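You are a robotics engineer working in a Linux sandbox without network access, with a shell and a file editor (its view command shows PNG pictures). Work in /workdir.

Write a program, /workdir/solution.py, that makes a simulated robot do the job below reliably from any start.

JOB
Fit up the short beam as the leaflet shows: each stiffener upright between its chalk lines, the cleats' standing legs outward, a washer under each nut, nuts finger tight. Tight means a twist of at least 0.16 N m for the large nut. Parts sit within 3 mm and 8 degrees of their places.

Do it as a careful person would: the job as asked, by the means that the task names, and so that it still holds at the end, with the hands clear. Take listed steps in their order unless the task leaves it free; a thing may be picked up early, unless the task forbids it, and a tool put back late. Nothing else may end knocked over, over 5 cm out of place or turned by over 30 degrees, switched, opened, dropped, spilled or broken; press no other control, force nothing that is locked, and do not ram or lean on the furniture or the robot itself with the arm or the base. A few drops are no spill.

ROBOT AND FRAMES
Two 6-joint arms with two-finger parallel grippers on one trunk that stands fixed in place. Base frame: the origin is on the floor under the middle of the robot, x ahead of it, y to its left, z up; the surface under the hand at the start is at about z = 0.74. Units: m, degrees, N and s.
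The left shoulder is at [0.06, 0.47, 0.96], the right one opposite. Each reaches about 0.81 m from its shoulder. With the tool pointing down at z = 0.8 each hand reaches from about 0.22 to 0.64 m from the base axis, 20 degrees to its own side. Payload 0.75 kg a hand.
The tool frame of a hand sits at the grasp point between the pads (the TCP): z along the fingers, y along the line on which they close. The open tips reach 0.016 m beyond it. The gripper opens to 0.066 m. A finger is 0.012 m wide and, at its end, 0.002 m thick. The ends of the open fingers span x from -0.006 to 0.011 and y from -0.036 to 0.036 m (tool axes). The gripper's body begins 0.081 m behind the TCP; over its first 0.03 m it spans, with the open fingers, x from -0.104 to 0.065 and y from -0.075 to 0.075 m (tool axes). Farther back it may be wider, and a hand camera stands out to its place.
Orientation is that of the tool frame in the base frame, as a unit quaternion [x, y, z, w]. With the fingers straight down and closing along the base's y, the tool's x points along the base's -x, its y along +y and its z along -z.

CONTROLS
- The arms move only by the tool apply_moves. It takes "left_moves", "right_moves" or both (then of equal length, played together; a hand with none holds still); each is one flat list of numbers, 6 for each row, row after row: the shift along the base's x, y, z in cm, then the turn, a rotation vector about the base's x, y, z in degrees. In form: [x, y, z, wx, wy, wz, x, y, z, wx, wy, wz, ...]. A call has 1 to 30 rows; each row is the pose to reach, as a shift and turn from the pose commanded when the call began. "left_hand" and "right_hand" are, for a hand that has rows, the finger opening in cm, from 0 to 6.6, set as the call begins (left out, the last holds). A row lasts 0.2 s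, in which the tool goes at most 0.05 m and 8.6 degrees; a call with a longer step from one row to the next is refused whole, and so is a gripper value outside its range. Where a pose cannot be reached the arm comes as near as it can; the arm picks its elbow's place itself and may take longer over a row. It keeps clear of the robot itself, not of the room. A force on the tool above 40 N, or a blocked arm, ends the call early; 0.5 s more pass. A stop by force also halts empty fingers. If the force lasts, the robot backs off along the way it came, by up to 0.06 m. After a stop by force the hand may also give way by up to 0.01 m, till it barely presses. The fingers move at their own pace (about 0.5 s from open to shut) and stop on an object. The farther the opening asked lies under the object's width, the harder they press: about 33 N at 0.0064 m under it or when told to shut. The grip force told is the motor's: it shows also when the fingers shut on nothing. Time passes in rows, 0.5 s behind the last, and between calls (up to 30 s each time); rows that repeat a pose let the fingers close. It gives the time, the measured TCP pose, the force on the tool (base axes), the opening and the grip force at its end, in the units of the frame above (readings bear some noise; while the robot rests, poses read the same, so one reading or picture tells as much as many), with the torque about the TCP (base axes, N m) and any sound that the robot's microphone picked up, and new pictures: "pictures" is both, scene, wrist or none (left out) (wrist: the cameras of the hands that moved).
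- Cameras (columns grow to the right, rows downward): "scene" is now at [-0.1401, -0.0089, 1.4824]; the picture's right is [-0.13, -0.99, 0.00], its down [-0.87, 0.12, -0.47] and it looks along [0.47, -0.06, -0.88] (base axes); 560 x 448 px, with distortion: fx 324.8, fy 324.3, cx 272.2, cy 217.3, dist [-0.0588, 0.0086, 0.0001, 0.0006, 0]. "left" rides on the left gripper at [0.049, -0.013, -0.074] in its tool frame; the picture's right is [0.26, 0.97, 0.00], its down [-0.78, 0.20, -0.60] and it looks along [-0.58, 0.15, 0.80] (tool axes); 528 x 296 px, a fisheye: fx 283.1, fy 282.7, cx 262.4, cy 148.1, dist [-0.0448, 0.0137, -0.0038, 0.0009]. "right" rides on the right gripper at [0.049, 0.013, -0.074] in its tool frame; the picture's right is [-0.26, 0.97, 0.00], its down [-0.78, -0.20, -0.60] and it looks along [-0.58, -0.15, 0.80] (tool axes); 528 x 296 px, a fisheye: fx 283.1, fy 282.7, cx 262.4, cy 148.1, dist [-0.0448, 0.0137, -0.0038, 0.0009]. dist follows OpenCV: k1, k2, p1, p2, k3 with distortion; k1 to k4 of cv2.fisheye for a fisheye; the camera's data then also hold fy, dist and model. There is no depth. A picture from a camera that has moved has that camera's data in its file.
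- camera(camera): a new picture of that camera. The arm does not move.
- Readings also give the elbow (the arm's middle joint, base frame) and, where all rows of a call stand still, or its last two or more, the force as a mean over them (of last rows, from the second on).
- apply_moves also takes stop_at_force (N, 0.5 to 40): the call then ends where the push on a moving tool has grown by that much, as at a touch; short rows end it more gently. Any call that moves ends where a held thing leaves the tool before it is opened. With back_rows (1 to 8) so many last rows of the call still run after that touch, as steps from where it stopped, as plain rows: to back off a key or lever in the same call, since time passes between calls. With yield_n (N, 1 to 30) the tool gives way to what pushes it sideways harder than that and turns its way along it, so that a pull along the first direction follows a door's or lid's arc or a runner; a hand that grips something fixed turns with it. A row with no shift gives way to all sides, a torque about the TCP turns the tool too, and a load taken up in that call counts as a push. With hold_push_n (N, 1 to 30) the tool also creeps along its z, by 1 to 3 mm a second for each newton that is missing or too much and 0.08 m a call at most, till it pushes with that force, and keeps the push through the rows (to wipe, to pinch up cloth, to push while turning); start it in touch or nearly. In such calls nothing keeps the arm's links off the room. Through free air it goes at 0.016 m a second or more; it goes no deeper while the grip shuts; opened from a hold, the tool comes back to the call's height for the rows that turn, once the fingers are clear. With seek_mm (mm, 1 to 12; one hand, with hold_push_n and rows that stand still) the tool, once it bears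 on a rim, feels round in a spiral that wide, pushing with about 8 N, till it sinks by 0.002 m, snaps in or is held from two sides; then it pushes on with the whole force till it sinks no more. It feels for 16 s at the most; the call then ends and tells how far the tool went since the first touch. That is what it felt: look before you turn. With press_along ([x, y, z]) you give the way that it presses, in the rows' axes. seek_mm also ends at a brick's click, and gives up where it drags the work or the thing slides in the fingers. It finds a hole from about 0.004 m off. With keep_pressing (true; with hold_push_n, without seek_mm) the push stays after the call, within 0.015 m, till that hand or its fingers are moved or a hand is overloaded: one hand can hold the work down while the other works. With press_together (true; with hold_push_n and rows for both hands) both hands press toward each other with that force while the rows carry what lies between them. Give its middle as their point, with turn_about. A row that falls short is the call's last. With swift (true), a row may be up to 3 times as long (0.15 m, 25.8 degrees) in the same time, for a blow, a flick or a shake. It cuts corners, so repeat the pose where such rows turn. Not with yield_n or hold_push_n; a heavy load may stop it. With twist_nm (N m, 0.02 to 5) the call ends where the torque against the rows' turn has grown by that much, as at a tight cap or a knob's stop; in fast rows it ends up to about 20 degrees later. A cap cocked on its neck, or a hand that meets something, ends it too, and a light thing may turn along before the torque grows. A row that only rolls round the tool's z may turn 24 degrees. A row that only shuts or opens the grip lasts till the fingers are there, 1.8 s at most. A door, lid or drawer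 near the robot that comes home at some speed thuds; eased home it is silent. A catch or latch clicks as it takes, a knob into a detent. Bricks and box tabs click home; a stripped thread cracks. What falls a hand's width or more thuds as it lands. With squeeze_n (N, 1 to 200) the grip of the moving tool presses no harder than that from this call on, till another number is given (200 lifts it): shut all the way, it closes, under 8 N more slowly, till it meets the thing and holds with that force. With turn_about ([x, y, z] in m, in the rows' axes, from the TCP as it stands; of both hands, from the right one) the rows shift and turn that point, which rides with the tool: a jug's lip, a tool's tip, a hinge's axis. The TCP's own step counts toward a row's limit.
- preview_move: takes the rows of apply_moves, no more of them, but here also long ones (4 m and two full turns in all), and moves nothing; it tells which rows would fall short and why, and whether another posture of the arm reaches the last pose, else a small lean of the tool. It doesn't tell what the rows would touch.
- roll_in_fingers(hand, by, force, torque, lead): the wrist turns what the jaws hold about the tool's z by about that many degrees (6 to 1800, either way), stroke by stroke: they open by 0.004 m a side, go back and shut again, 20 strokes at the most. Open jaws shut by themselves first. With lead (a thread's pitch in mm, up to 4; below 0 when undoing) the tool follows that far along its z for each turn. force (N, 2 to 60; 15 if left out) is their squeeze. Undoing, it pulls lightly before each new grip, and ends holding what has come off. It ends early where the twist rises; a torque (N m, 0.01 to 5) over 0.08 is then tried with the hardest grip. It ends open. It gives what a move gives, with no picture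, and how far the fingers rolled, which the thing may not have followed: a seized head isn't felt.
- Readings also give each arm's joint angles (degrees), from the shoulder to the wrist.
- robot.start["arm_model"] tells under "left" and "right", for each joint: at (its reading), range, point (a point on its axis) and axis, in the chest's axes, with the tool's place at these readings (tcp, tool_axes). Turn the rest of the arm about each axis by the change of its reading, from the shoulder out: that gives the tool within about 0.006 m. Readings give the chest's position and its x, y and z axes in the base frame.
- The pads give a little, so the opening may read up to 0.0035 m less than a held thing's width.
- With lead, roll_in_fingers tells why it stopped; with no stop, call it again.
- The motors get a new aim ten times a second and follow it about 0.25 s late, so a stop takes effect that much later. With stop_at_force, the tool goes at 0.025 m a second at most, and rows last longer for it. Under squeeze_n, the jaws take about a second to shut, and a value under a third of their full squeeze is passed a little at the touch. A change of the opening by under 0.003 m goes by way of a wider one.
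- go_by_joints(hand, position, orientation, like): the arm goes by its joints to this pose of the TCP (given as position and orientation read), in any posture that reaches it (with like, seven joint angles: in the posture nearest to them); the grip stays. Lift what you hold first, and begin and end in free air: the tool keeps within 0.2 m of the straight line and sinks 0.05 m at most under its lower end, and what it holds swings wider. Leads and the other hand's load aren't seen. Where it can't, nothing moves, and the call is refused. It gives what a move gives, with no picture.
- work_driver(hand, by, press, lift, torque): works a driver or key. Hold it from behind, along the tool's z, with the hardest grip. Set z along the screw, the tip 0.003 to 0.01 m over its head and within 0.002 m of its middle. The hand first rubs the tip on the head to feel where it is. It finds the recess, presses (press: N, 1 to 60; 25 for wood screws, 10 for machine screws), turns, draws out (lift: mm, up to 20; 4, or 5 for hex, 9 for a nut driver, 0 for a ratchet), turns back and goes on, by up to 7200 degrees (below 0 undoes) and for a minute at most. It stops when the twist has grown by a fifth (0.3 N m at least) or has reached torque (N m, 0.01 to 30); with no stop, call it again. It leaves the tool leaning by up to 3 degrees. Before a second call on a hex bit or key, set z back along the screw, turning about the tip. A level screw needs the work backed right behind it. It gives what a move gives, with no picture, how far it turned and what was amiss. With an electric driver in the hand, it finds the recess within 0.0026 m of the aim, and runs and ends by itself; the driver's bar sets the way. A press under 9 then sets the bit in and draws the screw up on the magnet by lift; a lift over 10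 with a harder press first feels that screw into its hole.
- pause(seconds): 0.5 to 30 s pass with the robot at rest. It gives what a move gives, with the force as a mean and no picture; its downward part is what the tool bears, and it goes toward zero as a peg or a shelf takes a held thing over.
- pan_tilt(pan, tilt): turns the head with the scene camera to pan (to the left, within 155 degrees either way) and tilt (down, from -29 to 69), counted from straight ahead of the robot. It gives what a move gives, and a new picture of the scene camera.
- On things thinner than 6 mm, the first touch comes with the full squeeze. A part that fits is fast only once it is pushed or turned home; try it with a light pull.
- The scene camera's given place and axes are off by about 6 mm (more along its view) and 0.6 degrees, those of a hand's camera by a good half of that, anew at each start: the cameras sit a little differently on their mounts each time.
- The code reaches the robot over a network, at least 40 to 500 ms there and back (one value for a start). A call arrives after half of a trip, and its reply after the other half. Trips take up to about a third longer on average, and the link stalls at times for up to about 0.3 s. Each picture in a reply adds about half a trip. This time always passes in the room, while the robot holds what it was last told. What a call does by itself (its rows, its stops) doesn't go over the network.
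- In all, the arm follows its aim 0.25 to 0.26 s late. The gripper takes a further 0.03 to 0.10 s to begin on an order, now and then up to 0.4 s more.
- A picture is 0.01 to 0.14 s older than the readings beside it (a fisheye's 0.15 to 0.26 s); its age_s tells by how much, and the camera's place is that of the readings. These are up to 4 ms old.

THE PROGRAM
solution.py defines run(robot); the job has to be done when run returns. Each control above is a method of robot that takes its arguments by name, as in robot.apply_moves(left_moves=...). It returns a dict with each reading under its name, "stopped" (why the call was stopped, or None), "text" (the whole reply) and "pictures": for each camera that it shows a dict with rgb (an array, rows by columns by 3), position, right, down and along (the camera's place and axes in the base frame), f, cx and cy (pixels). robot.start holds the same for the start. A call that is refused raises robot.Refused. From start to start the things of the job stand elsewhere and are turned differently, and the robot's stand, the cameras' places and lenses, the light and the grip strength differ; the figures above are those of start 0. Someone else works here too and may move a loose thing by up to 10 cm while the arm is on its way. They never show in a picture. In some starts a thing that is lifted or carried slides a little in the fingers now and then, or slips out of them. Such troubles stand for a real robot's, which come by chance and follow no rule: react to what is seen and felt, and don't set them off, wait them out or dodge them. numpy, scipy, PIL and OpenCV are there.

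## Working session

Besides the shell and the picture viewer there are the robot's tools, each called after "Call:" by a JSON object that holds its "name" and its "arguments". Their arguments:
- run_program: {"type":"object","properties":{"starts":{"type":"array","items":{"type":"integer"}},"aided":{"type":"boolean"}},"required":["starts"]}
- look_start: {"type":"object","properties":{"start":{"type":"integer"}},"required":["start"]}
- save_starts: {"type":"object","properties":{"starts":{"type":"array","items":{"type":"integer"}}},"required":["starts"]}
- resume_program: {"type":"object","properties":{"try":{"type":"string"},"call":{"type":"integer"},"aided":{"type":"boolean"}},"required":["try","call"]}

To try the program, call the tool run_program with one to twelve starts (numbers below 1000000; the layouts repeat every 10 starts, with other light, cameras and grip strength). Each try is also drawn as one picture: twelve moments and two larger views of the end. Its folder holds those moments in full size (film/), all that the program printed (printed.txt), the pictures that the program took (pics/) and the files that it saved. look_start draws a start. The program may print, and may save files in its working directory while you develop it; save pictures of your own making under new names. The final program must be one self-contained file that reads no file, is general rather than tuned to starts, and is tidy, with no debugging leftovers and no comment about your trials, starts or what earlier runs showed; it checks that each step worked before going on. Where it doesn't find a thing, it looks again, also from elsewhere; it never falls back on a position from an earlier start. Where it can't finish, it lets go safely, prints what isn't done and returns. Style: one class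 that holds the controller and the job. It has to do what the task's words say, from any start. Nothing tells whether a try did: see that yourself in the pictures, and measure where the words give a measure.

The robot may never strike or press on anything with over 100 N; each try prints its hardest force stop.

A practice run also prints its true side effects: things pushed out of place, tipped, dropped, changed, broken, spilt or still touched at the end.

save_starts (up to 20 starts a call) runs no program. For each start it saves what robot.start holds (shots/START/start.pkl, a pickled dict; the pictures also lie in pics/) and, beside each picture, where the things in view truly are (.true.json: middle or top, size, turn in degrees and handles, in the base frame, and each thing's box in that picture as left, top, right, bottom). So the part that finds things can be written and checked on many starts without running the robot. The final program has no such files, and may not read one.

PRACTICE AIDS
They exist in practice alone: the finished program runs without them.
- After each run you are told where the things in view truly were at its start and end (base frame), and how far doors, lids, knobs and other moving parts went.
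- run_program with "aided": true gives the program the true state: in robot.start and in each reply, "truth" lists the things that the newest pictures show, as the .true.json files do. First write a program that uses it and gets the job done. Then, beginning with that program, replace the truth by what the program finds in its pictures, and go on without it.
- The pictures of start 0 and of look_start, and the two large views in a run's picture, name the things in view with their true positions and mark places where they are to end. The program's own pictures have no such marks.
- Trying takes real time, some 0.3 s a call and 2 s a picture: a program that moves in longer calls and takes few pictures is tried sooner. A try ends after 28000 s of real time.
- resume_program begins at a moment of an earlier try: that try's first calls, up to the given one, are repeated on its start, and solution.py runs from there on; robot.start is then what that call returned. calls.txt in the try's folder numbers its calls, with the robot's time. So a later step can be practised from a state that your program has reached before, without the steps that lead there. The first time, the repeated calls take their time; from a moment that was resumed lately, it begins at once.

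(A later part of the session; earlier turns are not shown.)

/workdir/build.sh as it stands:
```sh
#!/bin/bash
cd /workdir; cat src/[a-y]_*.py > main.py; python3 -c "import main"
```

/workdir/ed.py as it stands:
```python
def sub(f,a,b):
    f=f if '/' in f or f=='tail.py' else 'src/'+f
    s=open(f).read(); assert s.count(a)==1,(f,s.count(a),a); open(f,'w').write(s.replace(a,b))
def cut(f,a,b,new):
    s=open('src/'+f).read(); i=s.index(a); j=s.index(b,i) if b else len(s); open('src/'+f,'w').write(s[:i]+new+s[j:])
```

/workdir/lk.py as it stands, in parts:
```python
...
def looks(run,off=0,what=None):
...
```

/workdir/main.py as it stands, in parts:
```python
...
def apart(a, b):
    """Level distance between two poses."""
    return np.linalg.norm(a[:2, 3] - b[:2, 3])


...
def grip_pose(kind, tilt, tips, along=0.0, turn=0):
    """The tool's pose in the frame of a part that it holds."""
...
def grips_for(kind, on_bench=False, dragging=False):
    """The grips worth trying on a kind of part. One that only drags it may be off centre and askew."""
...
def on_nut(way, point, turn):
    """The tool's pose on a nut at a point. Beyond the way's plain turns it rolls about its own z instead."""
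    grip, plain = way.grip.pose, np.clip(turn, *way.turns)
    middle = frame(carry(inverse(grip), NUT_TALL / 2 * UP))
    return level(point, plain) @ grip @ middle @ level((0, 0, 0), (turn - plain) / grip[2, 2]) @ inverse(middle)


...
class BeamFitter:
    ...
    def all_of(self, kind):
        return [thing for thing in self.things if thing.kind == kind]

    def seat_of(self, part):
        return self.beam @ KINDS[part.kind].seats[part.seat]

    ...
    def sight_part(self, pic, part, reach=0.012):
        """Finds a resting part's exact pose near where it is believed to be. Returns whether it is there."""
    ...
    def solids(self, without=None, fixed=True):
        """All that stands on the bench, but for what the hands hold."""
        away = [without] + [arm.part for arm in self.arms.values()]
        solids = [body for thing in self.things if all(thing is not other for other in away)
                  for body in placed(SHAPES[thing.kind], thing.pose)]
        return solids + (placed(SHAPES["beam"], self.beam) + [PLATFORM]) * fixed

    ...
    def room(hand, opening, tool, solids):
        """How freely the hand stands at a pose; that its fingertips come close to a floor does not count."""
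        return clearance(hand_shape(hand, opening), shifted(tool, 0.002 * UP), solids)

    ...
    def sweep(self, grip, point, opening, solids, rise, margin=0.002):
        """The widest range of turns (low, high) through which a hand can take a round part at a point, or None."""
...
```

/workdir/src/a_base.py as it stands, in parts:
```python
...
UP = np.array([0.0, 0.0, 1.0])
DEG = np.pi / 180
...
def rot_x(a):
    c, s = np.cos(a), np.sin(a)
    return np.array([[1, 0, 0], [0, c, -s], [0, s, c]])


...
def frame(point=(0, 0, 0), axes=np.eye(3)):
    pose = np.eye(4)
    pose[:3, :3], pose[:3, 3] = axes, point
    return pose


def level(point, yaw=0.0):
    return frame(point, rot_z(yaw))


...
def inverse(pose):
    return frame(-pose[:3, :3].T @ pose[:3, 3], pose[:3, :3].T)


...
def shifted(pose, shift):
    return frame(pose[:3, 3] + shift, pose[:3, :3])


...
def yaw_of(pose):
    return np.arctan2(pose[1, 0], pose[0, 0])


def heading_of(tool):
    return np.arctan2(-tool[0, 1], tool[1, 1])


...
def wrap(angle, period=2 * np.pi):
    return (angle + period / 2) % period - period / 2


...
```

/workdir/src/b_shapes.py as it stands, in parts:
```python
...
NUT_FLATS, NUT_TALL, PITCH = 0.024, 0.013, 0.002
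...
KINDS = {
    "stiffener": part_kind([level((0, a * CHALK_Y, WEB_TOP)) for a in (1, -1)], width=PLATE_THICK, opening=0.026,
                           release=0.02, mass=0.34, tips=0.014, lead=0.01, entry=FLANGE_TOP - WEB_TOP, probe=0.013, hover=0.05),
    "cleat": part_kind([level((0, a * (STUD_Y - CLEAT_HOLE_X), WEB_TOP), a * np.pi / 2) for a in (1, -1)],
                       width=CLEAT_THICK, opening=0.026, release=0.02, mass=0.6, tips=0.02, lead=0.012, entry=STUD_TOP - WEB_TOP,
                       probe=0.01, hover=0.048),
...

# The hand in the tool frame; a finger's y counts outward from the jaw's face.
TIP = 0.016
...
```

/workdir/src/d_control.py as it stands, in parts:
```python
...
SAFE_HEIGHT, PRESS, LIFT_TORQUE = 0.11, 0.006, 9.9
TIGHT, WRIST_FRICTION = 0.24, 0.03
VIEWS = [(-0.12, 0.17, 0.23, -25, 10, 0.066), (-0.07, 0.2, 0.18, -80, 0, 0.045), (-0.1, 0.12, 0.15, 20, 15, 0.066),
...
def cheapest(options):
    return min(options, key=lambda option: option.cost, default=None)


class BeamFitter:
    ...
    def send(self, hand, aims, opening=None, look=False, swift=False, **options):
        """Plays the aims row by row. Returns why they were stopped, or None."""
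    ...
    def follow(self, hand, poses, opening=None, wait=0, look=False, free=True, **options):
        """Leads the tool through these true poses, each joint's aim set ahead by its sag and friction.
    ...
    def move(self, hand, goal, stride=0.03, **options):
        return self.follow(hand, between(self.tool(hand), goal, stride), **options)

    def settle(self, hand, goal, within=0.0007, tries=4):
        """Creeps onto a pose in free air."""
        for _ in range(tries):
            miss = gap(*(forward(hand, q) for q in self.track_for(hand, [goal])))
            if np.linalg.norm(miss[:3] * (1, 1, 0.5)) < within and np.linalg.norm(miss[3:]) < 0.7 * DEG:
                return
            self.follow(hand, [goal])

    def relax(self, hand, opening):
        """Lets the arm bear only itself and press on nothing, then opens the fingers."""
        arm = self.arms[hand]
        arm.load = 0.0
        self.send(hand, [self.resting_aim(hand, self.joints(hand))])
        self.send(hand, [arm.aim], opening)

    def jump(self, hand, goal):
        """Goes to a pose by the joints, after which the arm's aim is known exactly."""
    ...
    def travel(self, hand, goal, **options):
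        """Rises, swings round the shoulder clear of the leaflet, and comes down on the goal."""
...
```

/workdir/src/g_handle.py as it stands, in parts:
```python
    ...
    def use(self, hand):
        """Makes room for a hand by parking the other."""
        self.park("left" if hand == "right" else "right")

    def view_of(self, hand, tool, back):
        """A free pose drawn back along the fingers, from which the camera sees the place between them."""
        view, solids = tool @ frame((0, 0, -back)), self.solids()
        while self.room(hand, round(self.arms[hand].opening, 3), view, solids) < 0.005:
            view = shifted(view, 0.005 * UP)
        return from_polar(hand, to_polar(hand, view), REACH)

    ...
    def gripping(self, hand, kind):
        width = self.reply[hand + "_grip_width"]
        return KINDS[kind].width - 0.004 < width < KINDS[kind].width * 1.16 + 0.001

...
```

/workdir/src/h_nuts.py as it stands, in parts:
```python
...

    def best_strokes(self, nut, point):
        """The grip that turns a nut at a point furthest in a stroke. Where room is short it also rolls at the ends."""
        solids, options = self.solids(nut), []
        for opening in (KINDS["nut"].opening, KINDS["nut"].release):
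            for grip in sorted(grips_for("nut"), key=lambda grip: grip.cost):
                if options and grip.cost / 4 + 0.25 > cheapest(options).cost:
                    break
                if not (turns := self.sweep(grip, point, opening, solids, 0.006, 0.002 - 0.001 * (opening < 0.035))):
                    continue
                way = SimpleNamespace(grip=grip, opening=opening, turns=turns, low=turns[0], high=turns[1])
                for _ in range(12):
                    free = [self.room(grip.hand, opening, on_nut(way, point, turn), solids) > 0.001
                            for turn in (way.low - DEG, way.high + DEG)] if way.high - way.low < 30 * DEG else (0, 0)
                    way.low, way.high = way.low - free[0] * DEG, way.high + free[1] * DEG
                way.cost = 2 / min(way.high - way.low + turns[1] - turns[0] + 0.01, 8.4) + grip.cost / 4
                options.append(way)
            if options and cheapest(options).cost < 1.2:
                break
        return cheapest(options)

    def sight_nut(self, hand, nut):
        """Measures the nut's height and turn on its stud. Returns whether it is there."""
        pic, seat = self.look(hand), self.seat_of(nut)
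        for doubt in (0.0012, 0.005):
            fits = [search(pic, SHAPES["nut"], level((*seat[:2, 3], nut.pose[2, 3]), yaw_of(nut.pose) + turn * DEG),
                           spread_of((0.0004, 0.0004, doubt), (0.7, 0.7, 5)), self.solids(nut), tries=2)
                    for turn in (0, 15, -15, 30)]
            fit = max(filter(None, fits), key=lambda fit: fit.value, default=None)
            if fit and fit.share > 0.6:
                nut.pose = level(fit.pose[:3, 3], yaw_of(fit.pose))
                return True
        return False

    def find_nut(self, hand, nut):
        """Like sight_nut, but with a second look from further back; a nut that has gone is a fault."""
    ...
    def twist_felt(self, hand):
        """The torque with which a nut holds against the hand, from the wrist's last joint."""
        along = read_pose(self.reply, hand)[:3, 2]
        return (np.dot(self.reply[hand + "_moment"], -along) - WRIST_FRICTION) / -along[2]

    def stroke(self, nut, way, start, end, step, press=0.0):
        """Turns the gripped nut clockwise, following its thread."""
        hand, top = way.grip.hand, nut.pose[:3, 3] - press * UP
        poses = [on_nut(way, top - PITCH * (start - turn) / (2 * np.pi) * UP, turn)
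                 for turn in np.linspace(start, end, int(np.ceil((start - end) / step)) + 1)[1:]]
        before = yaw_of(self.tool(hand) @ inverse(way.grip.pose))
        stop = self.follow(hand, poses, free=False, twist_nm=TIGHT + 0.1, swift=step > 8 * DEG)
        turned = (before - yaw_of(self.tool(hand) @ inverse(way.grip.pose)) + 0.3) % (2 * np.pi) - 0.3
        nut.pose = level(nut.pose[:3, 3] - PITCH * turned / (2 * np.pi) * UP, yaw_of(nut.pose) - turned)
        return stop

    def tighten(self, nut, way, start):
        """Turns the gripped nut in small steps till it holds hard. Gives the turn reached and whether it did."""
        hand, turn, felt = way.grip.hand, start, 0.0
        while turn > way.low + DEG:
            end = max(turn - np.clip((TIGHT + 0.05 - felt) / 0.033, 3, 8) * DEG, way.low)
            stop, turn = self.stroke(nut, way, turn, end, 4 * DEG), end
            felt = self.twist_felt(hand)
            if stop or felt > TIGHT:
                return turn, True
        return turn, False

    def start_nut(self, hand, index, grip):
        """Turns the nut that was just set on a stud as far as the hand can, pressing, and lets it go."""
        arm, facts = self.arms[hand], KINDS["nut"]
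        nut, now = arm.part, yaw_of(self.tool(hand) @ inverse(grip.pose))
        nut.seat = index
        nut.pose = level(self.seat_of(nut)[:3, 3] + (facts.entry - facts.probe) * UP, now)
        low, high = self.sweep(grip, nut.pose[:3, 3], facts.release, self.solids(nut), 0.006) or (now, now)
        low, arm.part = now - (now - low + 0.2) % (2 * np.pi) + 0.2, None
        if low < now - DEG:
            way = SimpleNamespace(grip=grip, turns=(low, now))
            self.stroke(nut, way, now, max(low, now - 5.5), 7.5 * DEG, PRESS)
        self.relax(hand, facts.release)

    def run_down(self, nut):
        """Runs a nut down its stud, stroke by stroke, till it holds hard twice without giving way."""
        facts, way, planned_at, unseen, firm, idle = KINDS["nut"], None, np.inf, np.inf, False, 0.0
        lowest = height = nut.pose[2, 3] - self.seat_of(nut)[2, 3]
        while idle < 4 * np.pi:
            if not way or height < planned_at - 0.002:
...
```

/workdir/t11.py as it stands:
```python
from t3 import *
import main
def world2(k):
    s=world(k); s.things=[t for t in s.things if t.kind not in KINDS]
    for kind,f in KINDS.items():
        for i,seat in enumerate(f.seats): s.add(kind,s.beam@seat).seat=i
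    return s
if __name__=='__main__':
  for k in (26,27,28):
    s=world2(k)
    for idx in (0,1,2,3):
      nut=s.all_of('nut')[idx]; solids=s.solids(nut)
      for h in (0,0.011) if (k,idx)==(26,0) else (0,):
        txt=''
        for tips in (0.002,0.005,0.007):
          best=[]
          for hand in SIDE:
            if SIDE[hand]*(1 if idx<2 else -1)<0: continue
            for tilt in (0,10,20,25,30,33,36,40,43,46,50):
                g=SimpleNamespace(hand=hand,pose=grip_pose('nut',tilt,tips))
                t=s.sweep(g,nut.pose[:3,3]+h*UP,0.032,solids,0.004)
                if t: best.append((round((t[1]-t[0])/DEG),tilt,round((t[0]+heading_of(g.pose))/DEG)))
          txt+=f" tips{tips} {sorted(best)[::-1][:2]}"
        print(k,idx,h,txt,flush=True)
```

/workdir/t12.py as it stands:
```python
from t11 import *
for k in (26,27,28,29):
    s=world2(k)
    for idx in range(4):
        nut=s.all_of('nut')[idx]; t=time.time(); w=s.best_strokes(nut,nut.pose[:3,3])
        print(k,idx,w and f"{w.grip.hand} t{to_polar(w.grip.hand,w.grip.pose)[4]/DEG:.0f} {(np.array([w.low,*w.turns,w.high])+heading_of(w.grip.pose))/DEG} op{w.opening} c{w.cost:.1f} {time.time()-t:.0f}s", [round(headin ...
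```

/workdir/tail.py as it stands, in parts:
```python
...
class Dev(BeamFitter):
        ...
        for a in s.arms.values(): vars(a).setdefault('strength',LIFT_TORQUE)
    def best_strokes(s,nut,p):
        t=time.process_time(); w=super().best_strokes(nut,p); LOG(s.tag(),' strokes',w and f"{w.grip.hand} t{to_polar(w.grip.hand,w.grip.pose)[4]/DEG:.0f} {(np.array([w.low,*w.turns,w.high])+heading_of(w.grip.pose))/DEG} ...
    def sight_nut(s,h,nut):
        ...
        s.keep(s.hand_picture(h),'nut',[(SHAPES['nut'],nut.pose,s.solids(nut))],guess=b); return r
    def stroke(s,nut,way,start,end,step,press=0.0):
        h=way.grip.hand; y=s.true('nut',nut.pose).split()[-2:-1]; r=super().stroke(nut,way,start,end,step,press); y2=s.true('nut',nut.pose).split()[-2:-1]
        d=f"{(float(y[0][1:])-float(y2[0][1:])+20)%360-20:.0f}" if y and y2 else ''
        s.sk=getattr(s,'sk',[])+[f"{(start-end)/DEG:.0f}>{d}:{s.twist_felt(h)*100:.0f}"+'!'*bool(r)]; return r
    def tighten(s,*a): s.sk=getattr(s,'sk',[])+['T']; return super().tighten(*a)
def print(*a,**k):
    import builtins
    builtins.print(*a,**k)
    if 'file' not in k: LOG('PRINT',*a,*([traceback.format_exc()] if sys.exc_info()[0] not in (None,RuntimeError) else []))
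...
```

```bash
cd /workdir; cat > t17.py <<'E'
from t11 import *
for k,idx in ((26,0),(26,1),(27,0)):
  s=world2(k); nut=s.all_of('nut')[idx]; point=nut.pose[:3,3]; solids=s.solids(nut)
  def pose(tilt,incl,tips):
    g=grip_pose('nut',tilt,tips); h=level((0,0,0),heading_of(g))
    c=frame((0,0,0.008))
    return h@c@frame((0,0,0),rot_x(incl*DEG))@inverse(c)@inverse(h)@g
  for tips in (0.0035,0.005,0.0065):
    for op in (0.032,):
      row=[]
      for incl in (0,4,6,8,10,12,15):
        best=(0,0,0)
        for tilt in (-20,15,20,25,28,30,33,36,40,43,46):
            g=SimpleNamespace(hand='left',pose=pose(tilt,incl*(1 if tilt>0 else -1),tips))
            t=s.sweep(g,point,op,solids,0.008,0.001)
            if t: best=max(best,(round((t[1]-t[0])/DEG),tilt,round((t[0]+heading_of(g.pose))/DEG)))
        row.append(f"{incl}:{best}")
      print(k,idx,tips,op,*row,flush=True)
E
time python3 t17.py
```

```text
26 0 0.0035 0.032 0:(3, 46, 1) 4:(1, 46, -1) 6:(2, 43, -6) 8:(2, 40, -12) 10:(3, 46, -8) 12:(26, 28, -72) 15:(39, 30, -76)
26 0 0.005 0.032 0:(3, 46, 1) 4:(3, 43, -5) 6:(3, 40, -11) 8:(3, 46, -7) 10:(10, 30, -73) 12:(26, 28, -72) 15:(39, 30, -76)
26 0 0.0065 0.032 0:(3, 46, 1) 4:(4, 40, -9) 6:(4, 46, -6) 8:(8, 33, -76) 10:(13, 33, -80) 12:(25, 28, -72) 15:(45, 33, -74)
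26 1 0.0035 0.032 0:(28, 36, -11) 4:(29, 20, -84) 6:(69, 20, -91) 8:(73, 20, -98) 10:(44, -20, 75) 12:(53, 15, -103) 15:(24, 15, -102)
26 1 0.005 0.032 0:(29, 36, -12) 4:(31, 25, -94) 6:(69, 20, -91) 8:(73, 20, -98) 10:(71, 20, -99) 12:(53, 15, -104) 15:(32, -20, 74)
26 1 0.0065 0.032 0:(30, 36, -13) 4:(31, 28, -29) 6:(68, 20, -91) 8:(72, 20, -98) 10:(80, 25, -94) 12:(70, 20, -100) 15:(55, 15, -104)
27 0 0.0035 0.032 0:(20, 33, -7) 4:(19, 40, -5) 6:(21, 33, -17) 8:(27, 25, -84) 10:(66, 25, -85) 12:(66, 28, -79) 15:(63, 30, -75)
27 0 0.005 0.032 0:(22, 36, -6) 4:(22, 33, -16) 6:(22, 33, -18) 8:(30, 30, -34) 10:(70, 25, -89) 12:(70, 28, -83) 15:(63, 30, -75)
27 0 0.0065 0.032 0:(22, 36, -6) 4:(26, 28, -29) 6:(24, 36, -17) 8:(33, 33, -32) 10:(71, 25, -90) 12:(73, 30, -82) 15:(67, 33, -74)
real	0m22.560s
user	0m23.407s
sys	0m0.299s
```

```bash
cd /workdir; cat > e1.py <<'E'
from ed import *
cut('h_nuts.py','    def best_strokes','    def sight_nut','''    def best_strokes(self, nut):
        """The grip that turns a seated nut furthest in a stroke. Where room is short it holds the nut higher, opens
        less and rolls at the ends, for the jaws turn a nut back that has not come half way to its next flat."""
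        point, solids, options = self.seat_of(nut)[:3, 3], self.solids(nut), []
        for opening, higher in ((0.036, 0), (0.032, 0), (0.033, 0.0015), (0.032, 0.003)):
            for grip in sorted(grips_for("nut"), key=lambda grip: grip.cost):
                if options and grip.cost / 4 + 0.25 > cheapest(options).cost:
                    break
                grip.pose = shifted(grip.pose, higher * UP)
                if not (turns := self.sweep(grip, point, opening, solids, 0.008, 0.002 - 0.001 * (opening < 0.035))):
                    continue
                way = SimpleNamespace(grip=grip, opening=opening, turns=turns, low=turns[0], high=turns[1])
                for _ in range(16):
                    free = [way.high - way.low < STROKE and self.room(grip.hand, opening, tool, solids) > 0.0003
                            for tool in (on_nut(way, point, way.low - DEG), on_nut(way, point, way.high + DEG))]
                    way.low, way.high = way.low - free[0] * DEG, way.high + free[1] * DEG
                way.rolled = max(turns[0] - way.low, way.high - turns[1])
                way.cost = (2 / min(2 * (way.high - way.low) + 0.01, 8.4) + 20 * max(STROKE - way.high + way.low, 0)
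                            + 3 * way.rolled + grip.cost / 4 + 150 * higher)
                options.append(way)
            if options and cheapest(options).cost < 1.2:
                break
        return cheapest(options)

''')
sub('d_control.py','TIGHT, WRIST_FRICTION = 0.24, 0.03','TIGHT, WRIST_FRICTION, STROKE = 0.24, 0.03, 34 * DEG')
E
python3 e1.py; ./build.sh; sed -i 's/best_strokes(nut,nut.pose\[:3,3\])/best_strokes(nut)/; s/c{w.cost:.1f}/c{w.cost:.1f} up{w.grip.pose[2,3]*1000:.1f}/' t12.py; python3 t12.py
```

```text
26 0 left t46 [-13.7   2.3   4.3  20.3] op0.033 c3.1 up24.0 3s [-14, 21]
26 1 left t36 [-14.6 -10.6  17.4  19.4] op0.032 c2.1 up22.9 3s [-15, 19]
26 2 right t10 [-55.7 -55.7  21.3  21.3] op0.036 c0.8 up21.2 1s [-56, 21]
26 3 right t0 [-139.5 -139.5  185.5  185.5] op0.036 c0.2 up19.5 0s [-140, -175]
27 0 left t30 [-17.3  -7.3   7.7  17.7] op0.032 c2.3 up22.9 2s [-17, 18]
27 1 left t10 [-69.1 -69.1  -3.1  -3.1] op0.032 c0.9 up21.2 1s [-69, -3]
27 2 right t10 [-15.4 -15.4  66.6  66.6] op0.032 c0.7 up21.2 1s [-15, 67]
27 3 right t0 [-134. -134.  190.  190.] op0.036 c0.2 up19.5 0s [-134, -170]
28 0 left t25 [-13.6 -13.6  23.4  23.4] op0.032 c1.6 up22.6 2s [-14, 23]
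28 1 left t10 [-21.3 -21.3  52.7  52.7] op0.036 c0.8 up21.2 1s [-21, 53]
28 2 right t25 [-23.4 -23.4  13.6  13.6] op0.032 c1.6 up22.6 2s [-23, 14]
28 3 right t10 [-52.7 -52.7  21.3  21.3] op0.036 c0.8 up21.2 1s [-53, 21]
29 0 left t0 [-192.2 -192.2  131.8  131.8] op0.036 c0.2 up19.5 0s [168, 132]
29 1 left t0 [-196.6 -196.6  128.4  128.4] op0.036 c0.2 up19.5 0s [163, 128]
29 2 right t0 [-123.4 -123.4  200.6  200.6] op0.036 c0.2 up19.5 0s [-123, -159]
29 3 right t0 [-119.7 -119.7  204.3  204.3] op0.036 c0.2 up19.5 0s [-120, -156]
```

```bash
cd /workdir; cat > e1.py <<'E'
from ed import *
sub('d_control.py','34 * DEG','32 * DEG')
sub('h_nuts.py','''                way.rolled = max(turns[0] - way.low, way.high - turns[1])
''','''                way.rolled = max(turns[0] - way.low, way.high - turns[1])
                way.step = (20 if way.high - way.low > 2 and grip.cost < 0.1 else 7.5) * DEG
''')
cut('h_nuts.py','    def stroke(',None,'''    def stroke(self, nut, way, start, end, step, press=0.0):
        """Turns the gripped nut clockwise, following its thread. Returns whether it met a hard stop."""
        hand, top = way.grip.hand, nut.pose[:3, 3] - press * UP
        poses = [on_nut(way, top - PITCH * (start - turn) / (2 * np.pi) * UP, turn)
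                 for turn in np.linspace(start, end, int(np.ceil((start - end) / step)) + 1)[1:]]
        before, limit = yaw_of(self.tool(hand) @ inverse(way.grip.pose)), {} if way.rolled else {"twist_nm": TIGHT + 0.1}
        stop = self.follow(hand, poses, free=False, swift=step > 8 * DEG, **limit)
        turned = (before - yaw_of(self.tool(hand) @ inverse(way.grip.pose)) + 0.3) % (2 * np.pi) - 0.3
        nut.pose = screwed(nut.pose, turned)
        return bool(stop and "torque" in stop), start - turned if stop else end

    def tighten(self, nut, way, start, lag):
        """Turns the gripped nut in small steps till it holds hard; a rolled grip feels no twist and takes one step."""
        if way.rolled or lag > 20 * DEG:
            end = max(start - np.clip(36 * DEG - lag, 6 * DEG, 15 * DEG), way.low)
            return self.stroke(nut, way, start, end, 7.5 * DEG)
        hard, turn, felt = False, start, 0.0
        while turn > way.low + DEG and not hard:
            end = max(turn - np.clip((TIGHT + 0.05 - felt) / 0.033, 3, 8) * DEG, way.low)
            stopped, turn = self.stroke(nut, way, turn, end, 4 * DEG)
            felt = self.twist_felt(way.grip.hand)
            hard = stopped or felt > TIGHT
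        return hard, turn

    def start_nut(self, hand, index, grip):
        """Turns the nut that was just set on a stud as far as the hand can, pressing, and lets it go."""
        arm, facts = self.arms[hand], KINDS["nut"]
        nut, now = arm.part, yaw_of(self.tool(hand) @ inverse(grip.pose))
        nut.seat = index
        nut.pose = level(self.seat_of(nut)[:3, 3] + (facts.entry - facts.probe) * UP, now)
        low, high = self.sweep(grip, nut.pose[:3, 3], facts.release, self.solids(nut), 0.006) or (now, now)
        low, arm.part = now - (now - low + 0.2) % (2 * np.pi) + 0.2, None
        if low < now - DEG:
            way = SimpleNamespace(grip=grip, turns=(low, now), rolled=0)
            self.stroke(nut, way, now, max(low, now - 5.5), 7.5 * DEG, PRESS)
        self.relax(hand, facts.release)

    def turn_back(self, nut, way, now, snug, look=False):
        """Opens and turns to the next stroke's start: on the nut's flats if they leave room, else as far as it goes.
        Gives that turn, and how far the nut lags behind it."""
        flats = way.high + 2 * DEG - (way.high + 2 * DEG - yaw_of(nut.pose)) % (60 * DEG)
        start = flats if flats > way.low + (3 if snug else 50) * DEG else way.high
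        if look or abs(start - now) > 4 * DEG or self.arms[way.grip.hand].opening < 0.01:
            turns = np.linspace(now, start, int(abs(start - now) / way.step) + 2)
            self.follow(way.grip.hand, [on_nut(way, nut.pose[:3, 3], turn) for turn in turns], way.opening, wait=2,
                        look=look, swift=way.step > 8 * DEG)
        return start, (flats - start) % (60 * DEG)

    def run_down(self, nut):
        """Runs a nut down its stud, stroke by stroke, till it holds against the hand without giving way."""
        facts, way = KINDS["nut"], self.best_strokes(nut)
        if not way:
            raise RuntimeError("no hand can turn a nut")
        hand, now, seen = way.grip.hand, way.turns[1], None
        self.use(hand)
        self.travel(hand, shifted(on_nut(way, nut.pose[:3, 3], now), 0.015 * UP), opening=way.opening)
        lowest, unseen, idle, firm, snug, hard, effort = np.inf, np.inf, 0.0, 0, False, False, 0.0
        while idle < 4 * np.pi:
            if unseen > 2 or snug or hard:
                now, _ = self.turn_back(nut, way, now, snug, look=True)
                self.find_nut(hand, nut)
                height = nut.pose[2, 3] - self.seat_of(nut)[2, 3]
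                if snug and -2 * DEG < wrap(seen - yaw_of(nut.pose), 60 * DEG) < 4 * DEG and height < 0.0015:
                    firm += 2 * hard or 10 * DEG < effort < 50 * DEG
                else:
                    firm = 0
                if firm > 1:
                    nut.tight = True
                    return self.move(hand, self.view_of(hand, self.tool(hand), 0.025), 0.012)
                if height < lowest - 0.0004:
                    lowest, idle = height, 0.0
                seen, unseen = yaw_of(nut.pose), 0.0
            height = nut.pose[2, 3] - self.seat_of(nut)[2, 3]
            snug = not unseen and height < 0.0008 + 0.0003 * (snug or hard) + 0.00005 * idle
            start, lag = self.turn_back(nut, way, now, snug)
            self.settle(hand, on_nut(way, nut.pose[:3, 3], start), 0.0012, 2)
            self.send(hand, [self.arms[hand].aim], 0.0)
            if not self.gripping(hand, "nut"):
                raise RuntimeError("the fingers missed a nut")
            nut.pose, press = screwed(nut.pose, wrap(lag, 60 * DEG)), PRESS * (height > facts.entry - facts.probe - 0.002)
            if snug:
                hard, now = self.tighten(nut, way, start, lag)
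            else:
                end = max(way.low, start - max(height - 0.0003, 0.0001) / PITCH * 2 * np.pi)
                hard, now = self.stroke(nut, way, start, end, 7.5 * DEG if press else way.step, press)
            if hard or press or snug:
                self.relax(hand, way.opening)
            if not self.arms[hand].aim_known:
                self.jump(hand, on_nut(way, nut.pose[:3, 3], now))
            effort, low = lag + start - now, nut.pose[2, 3] - self.seat_of(nut)[2, 3] < 0.001
            unseen, idle = np.inf if low else unseen + effort, idle + max(start - now, 0.3)
        raise RuntimeError("a nut does not run down tight")
''')
sub('b_shapes.py','''# The hand in the tool frame;''','''def screwed(pose, turn):
    """A nut's pose after a clockwise turn on its stud."""
    return level(pose[:3, 3] - PITCH * turn / (2 * np.pi) * UP, yaw_of(pose) - turn)


# The hand in the tool frame;''')
sub('g_handle.py','* 1.16 + 0.001','* 1.25 + 0.001')
sub('tail.py','''def best_strokes(s,nut,p):
        t=time.process_time(); w=super().best_strokes(nut,p)''','''def best_strokes(s,nut):
        t=time.process_time(); w=super().best_strokes(nut)''')
sub('tail.py','''+'!'*bool(r)]''','''+'!'*r[0]+f"w{s.reply[h+'_grip_width']*1000:.0f}"]''')
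E
python3 e1.py; grep -n "def sight_part" -A3 tail.py | head -3; cat lk.py
```

```text
66:    def sight_part(s,pic,part,*a):
67-        b=part.pose; s.lastfit=None; r=super().sight_part(pic,part,*a)
68-        LOG(s.tag(),' see',r,s.fs(s.lastfit),s.rel(part.pose),'moved',(part.pose-b)[:3,3]*1000,'beam',s.fs(s.bf),s.true(part.kind,part.pose))
import pickle
from main import *
from rec import loadlog
from dev import show,mont
np.set_printoptions(precision=1,suppress=True,linewidth=220)
def looks(run,off=0,what=None):
    L=loadlog(run+'/log.pkl'); f=open(run+'/looks.pkl','rb'); out=[]
    while True:
        try: d=SimpleNamespace(**pickle.load(f))
        except EOFError: return out
        if what and d.what not in what: continue
        r=L[d.n-off][2]
        if not r['pictures']: continue
        d.cam,raw=list(r['pictures'].items())[0]; d.pic=picture(raw); d.pic.pose=d.pose; d.reply=r
        d.pic.free=np.unpackbits(d.free)[:d.pic.free.size].reshape(d.pic.free.shape); out.append(d)
```

```bash
cd /workdir; cat > t18.py <<'E'
from lk import *
import main,glob
class F(BeamFitter):
    def __init__(s,d): s.things=d.things; s.beam=d.beam; s.arms={}; s.last=None
    def convincing(s,pic,kind,fit): s.last=fit; return super().convincing(pic,kind,fit)
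import copy
res={}
for run,off in (('013_start30',0),('013_start36',0),('016_start36',0),('016_start37',0),('009_start33',0)):
    try: Ls=looks('runs/'+run,off,('see',))
    except Exception as e: print(run,e); continue
    for d in Ls:
        part=min([t for t in d.things if t.kind==d.kind],key=lambda t:apart(t.pose,d.guess))
        out=[]
        for sh in ((0,0),(0.03,0.0),(0,0.04),(-0.035,-0.035),(0,-0.06)):
            f=F(copy.deepcopy(SimpleNamespace(things=d.things,beam=d.beam))); p=min([t for t in f.things if t.kind==d.kind],key=lambda t:apart(t.pose,d.guess))
            p.pose=shifted(d.guess,(*sh,0)); r=f.sight_part(d.pic,p,0.02)
            good=f.last and apart(f.last.pose,part.pose)<0.003
            out.append(f"{'*' if good else ' '}{f.last.share:.2f}/{f.last.quality:.2f}/{f.last.size:3.0f}" if f.last else '      -       ')
        if d.kind in('stiffener','cleat') or 1: print(run[-7:],d.n,d.kind[:3],'H' if part.holder else ' ',*out,flush=True)
E
time python3 t18.py > t18.txt; grep -E "sti|cle" t18.txt; grep -E "nut|was" t18.txt | awk 'NR%3==0'
```

```text
start30 18 sti H *0.95/0.69/ 68  0.34/0.33/ 74  0.81/0.62/ 61  0.54/0.48/ 46  0.58/0.42/ 83
start30 19 sti H *0.96/0.73/ 76  0.36/0.33/ 78  0.83/0.70/ 71  0.54/0.48/ 54  0.53/0.43/ 97
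start30 35 sti H *0.81/0.50/ 76  0.43/0.42/ 77  0.56/0.37/ 87  0.96/0.87/ 47  0.77/0.48/ 54
start30 36 sti H *0.90/0.66/ 85  0.37/0.36/ 88  0.68/0.51/ 95  0.95/0.91/ 47  0.88/0.65/ 63
start30 51 cle   *0.89/0.79/171  0.49/0.40/190  0.54/0.43/135  0.24/0.23/ 93  0.26/0.25/126
start30 52 cle   *0.89/0.74/190  0.46/0.35/229  0.49/0.39/160  0.34/0.29/ 95  0.23/0.19/174
start30 68 cle   *0.93/0.88/136  0.67/0.62/137  0.69/0.60/150  0.20/0.18/109  0.60/0.50/114
start30 69 cle   *0.93/0.76/162 *0.92/0.76/162  0.50/0.39/200  0.16/0.16/ 93  0.52/0.37/145
start30 77 cle   *0.91/0.87/155  0.66/0.62/140  0.61/0.55/176  0.23/0.19/107  0.54/0.47/104
start30 78 cle   *0.93/0.81/177 *0.92/0.81/177  0.51/0.41/228  0.16/0.14/107  0.55/0.44/147
start36 18 sti H *0.88/0.59/ 76  0.34/0.19/ 85  0.80/0.52/ 66  0.47/0.42/ 57  0.59/0.39/ 98
start36 19 sti H *0.95/0.75/ 86  0.38/0.35/ 86  0.90/0.70/ 75  0.55/0.50/ 51  0.62/0.48/106
start36 29 sti   *0.85/0.55/117  0.46/0.31/122  0.81/0.50/ 99  0.33/0.28/ 40  0.58/0.36/146
start36 31 sti   *0.91/0.53/105  0.45/0.36/107  0.37/0.24/112  0.35/0.34/ 54  0.67/0.31/ 83
start36 46 sti   *0.94/0.75/ 86  0.79/0.64/ 82  0.24/0.14/ 58  0.49/0.44/ 82  0.56/0.51/ 80
start36 66 sti   *0.85/0.54/ 92  0.51/0.35/106  0.40/0.25/106  0.36/0.33/ 61  0.38/0.31/ 75
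start36 67 sti   *0.85/0.51/107  0.53/0.32/107  0.48/0.27/109  0.32/0.27/ 73  0.66/0.32/ 87
start36 85 sti H *0.98/0.78/ 70  0.79/0.65/ 73  0.69/0.51/ 81  0.48/0.47/ 35  0.94/0.77/ 57
start36 86 sti H *0.98/0.80/ 78  0.90/0.71/ 80  0.60/0.45/ 97  0.48/0.46/ 29  0.87/0.74/ 68
start36 103 cle   *0.88/0.64/166  0.43/0.30/198  0.14/0.13/171  0.10/0.07/120  0.25/0.18/146
start36 104 cle   *0.84/0.62/212  0.30/0.19/221  0.15/0.10/209  0.14/0.07/149  0.29/0.16/153
start36 18 sti H *0.91/0.71/ 74  0.35/0.33/ 83  0.77/0.59/ 65  0.46/0.42/ 59  0.58/0.43/ 93
start36 19 sti H *0.96/0.89/ 83  0.38/0.36/ 83  0.90/0.83/ 75  0.49/0.43/ 46  0.67/0.57/103
start36 28 sti    0.67/0.37/119  0.49/0.31/117  0.62/0.38/ 83  0.36/0.25/ 48  0.54/0.31/138
start36 30 sti   *0.92/0.49/ 75  0.47/0.37/ 91  0.44/0.27/ 96  0.35/0.33/ 62  0.49/0.39/ 74
start36 31 sti   *0.94/0.53/102  0.55/0.32/108  0.41/0.23/117  0.31/0.30/ 58  0.45/0.38/ 86
start36 45 sti H *0.97/0.81/ 67  0.38/0.35/ 73  0.68/0.53/ 80  1.00/0.99/ 35  0.95/0.75/ 55
start36 46 sti H *0.98/0.84/ 78  0.29/0.27/ 95  0.57/0.47/ 97  0.48/0.47/ 29  0.87/0.73/ 68
start36 69 cle   *0.94/0.69/167  0.43/0.31/194  0.16/0.14/167  0.17/0.09/122  0.21/0.15/136
start36 70 cle   *0.86/0.63/207  0.38/0.21/226  0.19/0.13/212  0.09/0.05/132  0.24/0.12/137
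start36 78 cle   *0.87/0.62/186  0.40/0.24/198  0.12/0.07/198  0.14/0.07/125  0.14/0.09/139
start36 79 cle   *0.90/0.63/213  0.41/0.24/213  0.17/0.11/214  0.17/0.12/147  0.20/0.15/134
start36 90 cle   *0.92/0.80/146  0.55/0.46/158  0.55/0.46/156  0.32/0.23/100  0.65/0.53/ 86
start36 91 cle   *0.93/0.67/168  0.57/0.36/188  0.44/0.32/207  0.23/0.14/170  0.57/0.38/127
start36 109 cle   *0.88/0.58/159  0.51/0.28/180  0.34/0.17/151  0.59/0.39/ 98  0.12/0.08/211
start36 110 cle   *0.83/0.63/198  0.43/0.29/194  0.16/0.08/169  0.54/0.43/134  0.12/0.06/238
start37 18 sti H *0.69/0.43/ 79  0.40/0.17/ 89  0.70/0.42/ 70  0.49/0.47/ 39  0.57/0.31/ 96
start37 21 sti    0.38/0.34/124  0.36/0.35/119  0.34/0.33/ 98  0.39/0.24/ 57  0.40/0.35/119
start37 22 sti   *0.75/0.54/ 78  0.38/0.36/ 89  0.98/0.92/ 51  0.78/0.69/ 67  0.65/0.58/ 73
start37 23 sti    0.76/0.51/ 95  0.58/0.40/ 87  0.80/0.54/ 77  0.68/0.64/ 72  0.47/0.34/109
start37 33 sti   *0.89/0.68/124  0.38/0.32/119  0.82/0.61/108  0.46/0.37/ 61  0.70/0.48/144
start37 35 sti   *0.88/0.55/ 92  0.37/0.25/ 98  0.50/0.32/ 85  0.34/0.33/ 50  0.56/0.31/ 78
start37 36 sti   *0.76/0.50/ 89  0.40/0.27/ 85  0.43/0.29/ 75  0.29/0.27/ 55  0.45/0.35/ 82
start37 100 sti H *0.81/0.52/ 57  0.32/0.31/ 73  0.58/0.37/ 64  1.00/0.94/ 30  0.85/0.56/ 53
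start37 101 sti H *0.75/0.48/ 72  0.65/0.45/ 74  0.43/0.27/ 88  0.49/0.44/ 26  0.67/0.48/ 62
start37 102 sti    0.65/0.53/ 60  0.24/0.22/ 92  0.59/0.46/ 68  0.22/0.13/ 62  0.39/0.36/ 67
start37 103 sti    0.51/0.44/ 87  0.39/0.35/ 93  0.54/0.49/ 97  0.43/0.40/ 60  0.49/0.42/ 65
start37 106 sti    0.37/0.34/124  0.35/0.33/126  0.35/0.32/ 97  0.42/0.23/ 58  0.44/0.37/123
start37 108 sti   *0.69/0.65/ 51  0.30/0.28/ 73  0.82/0.79/ 49  0.80/0.75/ 45  0.78/0.74/ 46
start37 109 sti   *0.74/0.51/ 84  0.47/0.42/ 80  0.74/0.50/ 78  0.70/0.68/ 42  0.71/0.56/ 70
start37 110 sti    0.56/0.50/ 86  0.34/0.32/ 97  0.52/0.40/ 88  0.74/0.68/ 44  0.61/0.57/ 71
start37 112 sti    0.35/0.32/118  0.40/0.38/100  0.37/0.35/ 83  0.35/0.24/ 66  0.39/0.33/116
start37 114 sti    0.55/0.48/ 85  0.53/0.47/ 85  0.48/0.42/ 95  0.21/0.19/ 46  0.67/0.57/ 61
start37 117 sti    0.33/0.33/122  0.35/0.34/119  0.35/0.33/ 96  0.44/0.25/ 58  0.40/0.37/122
start37 119 sti   *0.70/0.64/ 53  0.28/0.26/ 76  0.86/0.78/ 49  0.75/0.73/ 46  0.76/0.65/ 48
start37 120 sti   *0.77/0.54/ 84  0.54/0.49/ 79  0.75/0.50/ 84  0.68/0.66/ 41  0.74/0.54/ 70
start37 121 sti    0.60/0.52/ 85  0.51/0.47/ 85  0.56/0.45/ 89  0.77/0.70/ 43  0.59/0.56/ 73
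start37 123 sti    0.39/0.35/119  0.41/0.39/ 97  0.23/0.14/ 60  0.31/0.18/ 75  0.48/0.35/115
start37 125 sti    0.64/0.55/ 87  0.43/0.38/ 90  0.67/0.55/101  0.17/0.15/ 48  0.68/0.57/ 62
start37 126 sti    0.57/0.52/ 64  0.22/0.22/105  0.55/0.46/ 73  0.58/0.50/ 63  0.53/0.48/ 55
start37 128 sti   *0.10/0.08/103  0.09/0.07/127  0.00/0.00/ 87  0.17/0.14/ 68  0.15/0.09/ 65
start37 131 sti    0.34/0.33/122  0.34/0.33/121  0.34/0.33/ 96  0.44/0.23/ 60  0.43/0.35/118
start33 18 sti H *0.90/0.55/ 67  0.31/0.31/ 77  0.77/0.48/ 62  0.57/0.49/ 54  0.58/0.34/ 82
start33 19 sti H *0.95/0.65/ 77  0.34/0.32/ 82  0.88/0.63/ 72  0.36/0.23/ 47  0.57/0.39/ 95
start33 33 sti   *0.91/0.69/ 93  0.82/0.58/ 86  0.58/0.53/ 38  0.65/0.63/ 75  0.75/0.70/ 77
start33 49 sti H *0.88/0.71/ 72  0.80/0.54/ 64  0.60/0.47/ 92  0.45/0.12/ 38  0.73/0.48/ 49
start33 51 sti H *0.74/0.70/ 50  0.74/0.66/ 52  0.74/0.69/ 44  0.00/0.00/ 97  0.45/0.42/ 71
start33 52 sti H *0.86/0.66/ 84  0.58/0.52/ 71  0.83/0.62/ 75  0.29/0.28/ 98  0.56/0.42/102
start33 66 cle   *0.91/0.81/159  0.58/0.52/142  0.56/0.49/140  0.47/0.42/206  0.48/0.42/206
start33 67 cle   *0.90/0.70/188  0.68/0.47/167  0.68/0.48/167  0.41/0.31/210  0.41/0.31/210
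start33 88 cle   *0.87/0.70/166  0.57/0.43/189  0.23/0.17/123  0.55/0.43/132  0.20/0.14/211
start33 89 cle   *0.87/0.61/184  0.54/0.34/204  0.24/0.16/113  0.68/0.51/108  0.16/0.13/210
start30 111 was H *0.96/0.75/ 63  0.11/0.08/ 58  0.38/0.27/ 64  0.12/0.09/ 59  0.60/0.35/ 43
start30 126 was H *0.91/0.75/ 74  0.25/0.14/ 64  0.90/0.82/ 31  0.30/0.18/ 38  0.40/0.32/ 19
start30 155 nut   *0.92/0.69/ 55  0.43/0.21/ 40  0.32/0.15/ 54  0.22/0.09/ 56  0.39/0.19/ 46
start30 168 nut   *0.93/0.72/ 75  0.24/0.11/ 57  0.20/0.11/ 75  0.58/0.45/ 22  0.13/0.12/ 58
start30 324 nut   *0.91/0.74/ 54  0.27/0.14/ 49  0.37/0.29/ 35  0.19/0.13/ 49  0.18/0.09/ 23
start30 334 nut   *0.87/0.70/ 67  0.20/0.10/ 62  0.33/0.31/ 45  0.13/0.11/ 74  0.10/0.05/ 44
start30 359 nut   *0.92/0.70/ 47 *0.92/0.70/ 47 *0.89/0.62/ 48  0.00/0.00/ 10  0.00/0.00/ 54
start30 372 nut   *0.92/0.68/ 68  0.25/0.17/ 60  0.20/0.18/ 38  0.12/0.10/ 71  0.02/0.01/ 43
start30 391 nut   *0.93/0.73/ 47 *0.93/0.73/ 47 *0.88/0.62/ 47  0.00/0.00/  7  0.00/0.00/ 54
start30 403 nut   *0.87/0.64/ 69  0.24/0.13/ 57  0.28/0.28/ 44  0.17/0.12/ 76  0.18/0.09/ 38
start30 425 nut   *0.88/0.70/ 53  0.24/0.11/ 44  0.28/0.28/ 36  0.14/0.12/ 55  0.13/0.05/ 21
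start30 437 nut   *0.90/0.67/ 69  0.18/0.09/ 57  0.33/0.30/ 45  0.16/0.13/ 76  0.19/0.11/ 39
start36 161 was H *0.91/0.61/ 54  0.20/0.12/ 48  0.17/0.10/ 53  0.52/0.29/ 53  0.62/0.36/ 51
start36 181 was H *0.96/0.73/ 72  0.15/0.10/ 61  0.34/0.22/ 40  0.44/0.24/ 79  0.10/0.07/ 77
start36 214 nut   *0.96/0.84/ 55  0.29/0.21/ 51  0.39/0.25/ 59  0.91/0.79/ 33  0.91/0.83/ 32
start33 104 was H *0.95/0.82/ 78  0.15/0.10/ 63  0.95/0.84/ 28  0.25/0.16/ 41  0.98/0.74/ 34
start33 133 was H *0.90/0.67/ 63  0.08/0.08/ 57  0.71/0.66/ 29  0.20/0.19/ 28  0.43/0.38/ 12
start33 152 was H *0.89/0.74/ 77  0.13/0.10/ 61  0.54/0.39/ 45  0.19/0.14/ 41  0.52/0.33/ 26
start33 172 nut   *0.95/0.82/ 56  0.27/0.17/ 53  0.16/0.13/ 58  0.88/0.80/ 51  0.18/0.14/ 50
start33 175 nut   *0.93/0.82/ 59  0.25/0.17/ 54  0.19/0.13/ 59  0.94/0.82/ 51  0.18/0.14/ 47
start33 178 nut   *0.95/0.83/ 58  0.27/0.17/ 53  0.18/0.12/ 58  0.87/0.80/ 50  0.16/0.14/ 47
start33 181 nut   *0.94/0.83/ 56  0.21/0.15/ 57  0.19/0.13/ 58  0.89/0.80/ 51  0.20/0.17/ 43
start33 184 nut   *0.95/0.84/ 56  0.29/0.18/ 53  0.18/0.11/ 57  0.89/0.81/ 50  0.24/0.16/ 48
start33 187 nut   *0.93/0.82/ 58  0.26/0.17/ 53  0.16/0.12/ 58  0.91/0.81/ 50  0.16/0.14/ 47
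start33 190 nut   *0.93/0.82/ 57  0.25/0.17/ 53  0.20/0.14/ 58  0.88/0.80/ 51  0.20/0.17/ 47
start33 193 nut   *0.93/0.81/ 58  0.30/0.17/ 53  0.22/0.14/ 59  0.89/0.79/ 51  0.23/0.17/ 46
start33 196 nut   *0.94/0.82/ 58  0.28/0.17/ 53  0.17/0.13/ 57  0.92/0.81/ 51  0.19/0.17/ 42
start33 199 nut   *0.92/0.83/ 58  0.26/0.17/ 56  0.22/0.15/ 58  0.89/0.82/ 50  0.20/0.15/ 46
start33 202 nut   *0.94/0.82/ 58  0.26/0.17/ 54  0.17/0.13/ 59  0.91/0.81/ 51  0.22/0.17/ 46
start33 205 nut   *0.94/0.82/ 58  0.26/0.17/ 53  0.17/0.13/ 58  0.91/0.80/ 51  0.21/0.16/ 46
start33 208 nut   *0.94/0.82/ 56  0.28/0.17/ 53  0.17/0.13/ 58  0.86/0.79/ 50  0.21/0.16/ 47
start33 211 nut   *0.92/0.82/ 58  0.28/0.17/ 53  0.22/0.13/ 58  0.91/0.80/ 50  0.18/0.17/ 45
start33 214 nut   *0.93/0.80/ 58  0.23/0.16/ 53  0.19/0.13/ 58  0.89/0.80/ 51  0.19/0.15/ 46
start33 217 nut   *0.95/0.84/ 58  0.24/0.17/ 54  0.17/0.12/ 58  0.91/0.80/ 51  0.20/0.13/ 48
real	2m18.493s
user	4m17.307s
sys	0m0.574s
```

```bash
cd /workdir; python3 - <<'E'
import cv2,numpy as np
fs=['016_start37/ov/0018_see','016_start37/ov/0022_see','016_start37/ov/0035_see','016_start36/ov/0028_see','016_start37/ov/0100_see','013_start30/ov/0035_see']
ims=[cv2.resize(cv2.imread('runs/'+f+'.jpg'),(660,370)) for f in fs]
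cv2.imwrite('v/a.png',np.vstack([np.hstack(ims[i:i+2]) for i in (0,2,4)]))
E
```

```text
(no output)
```

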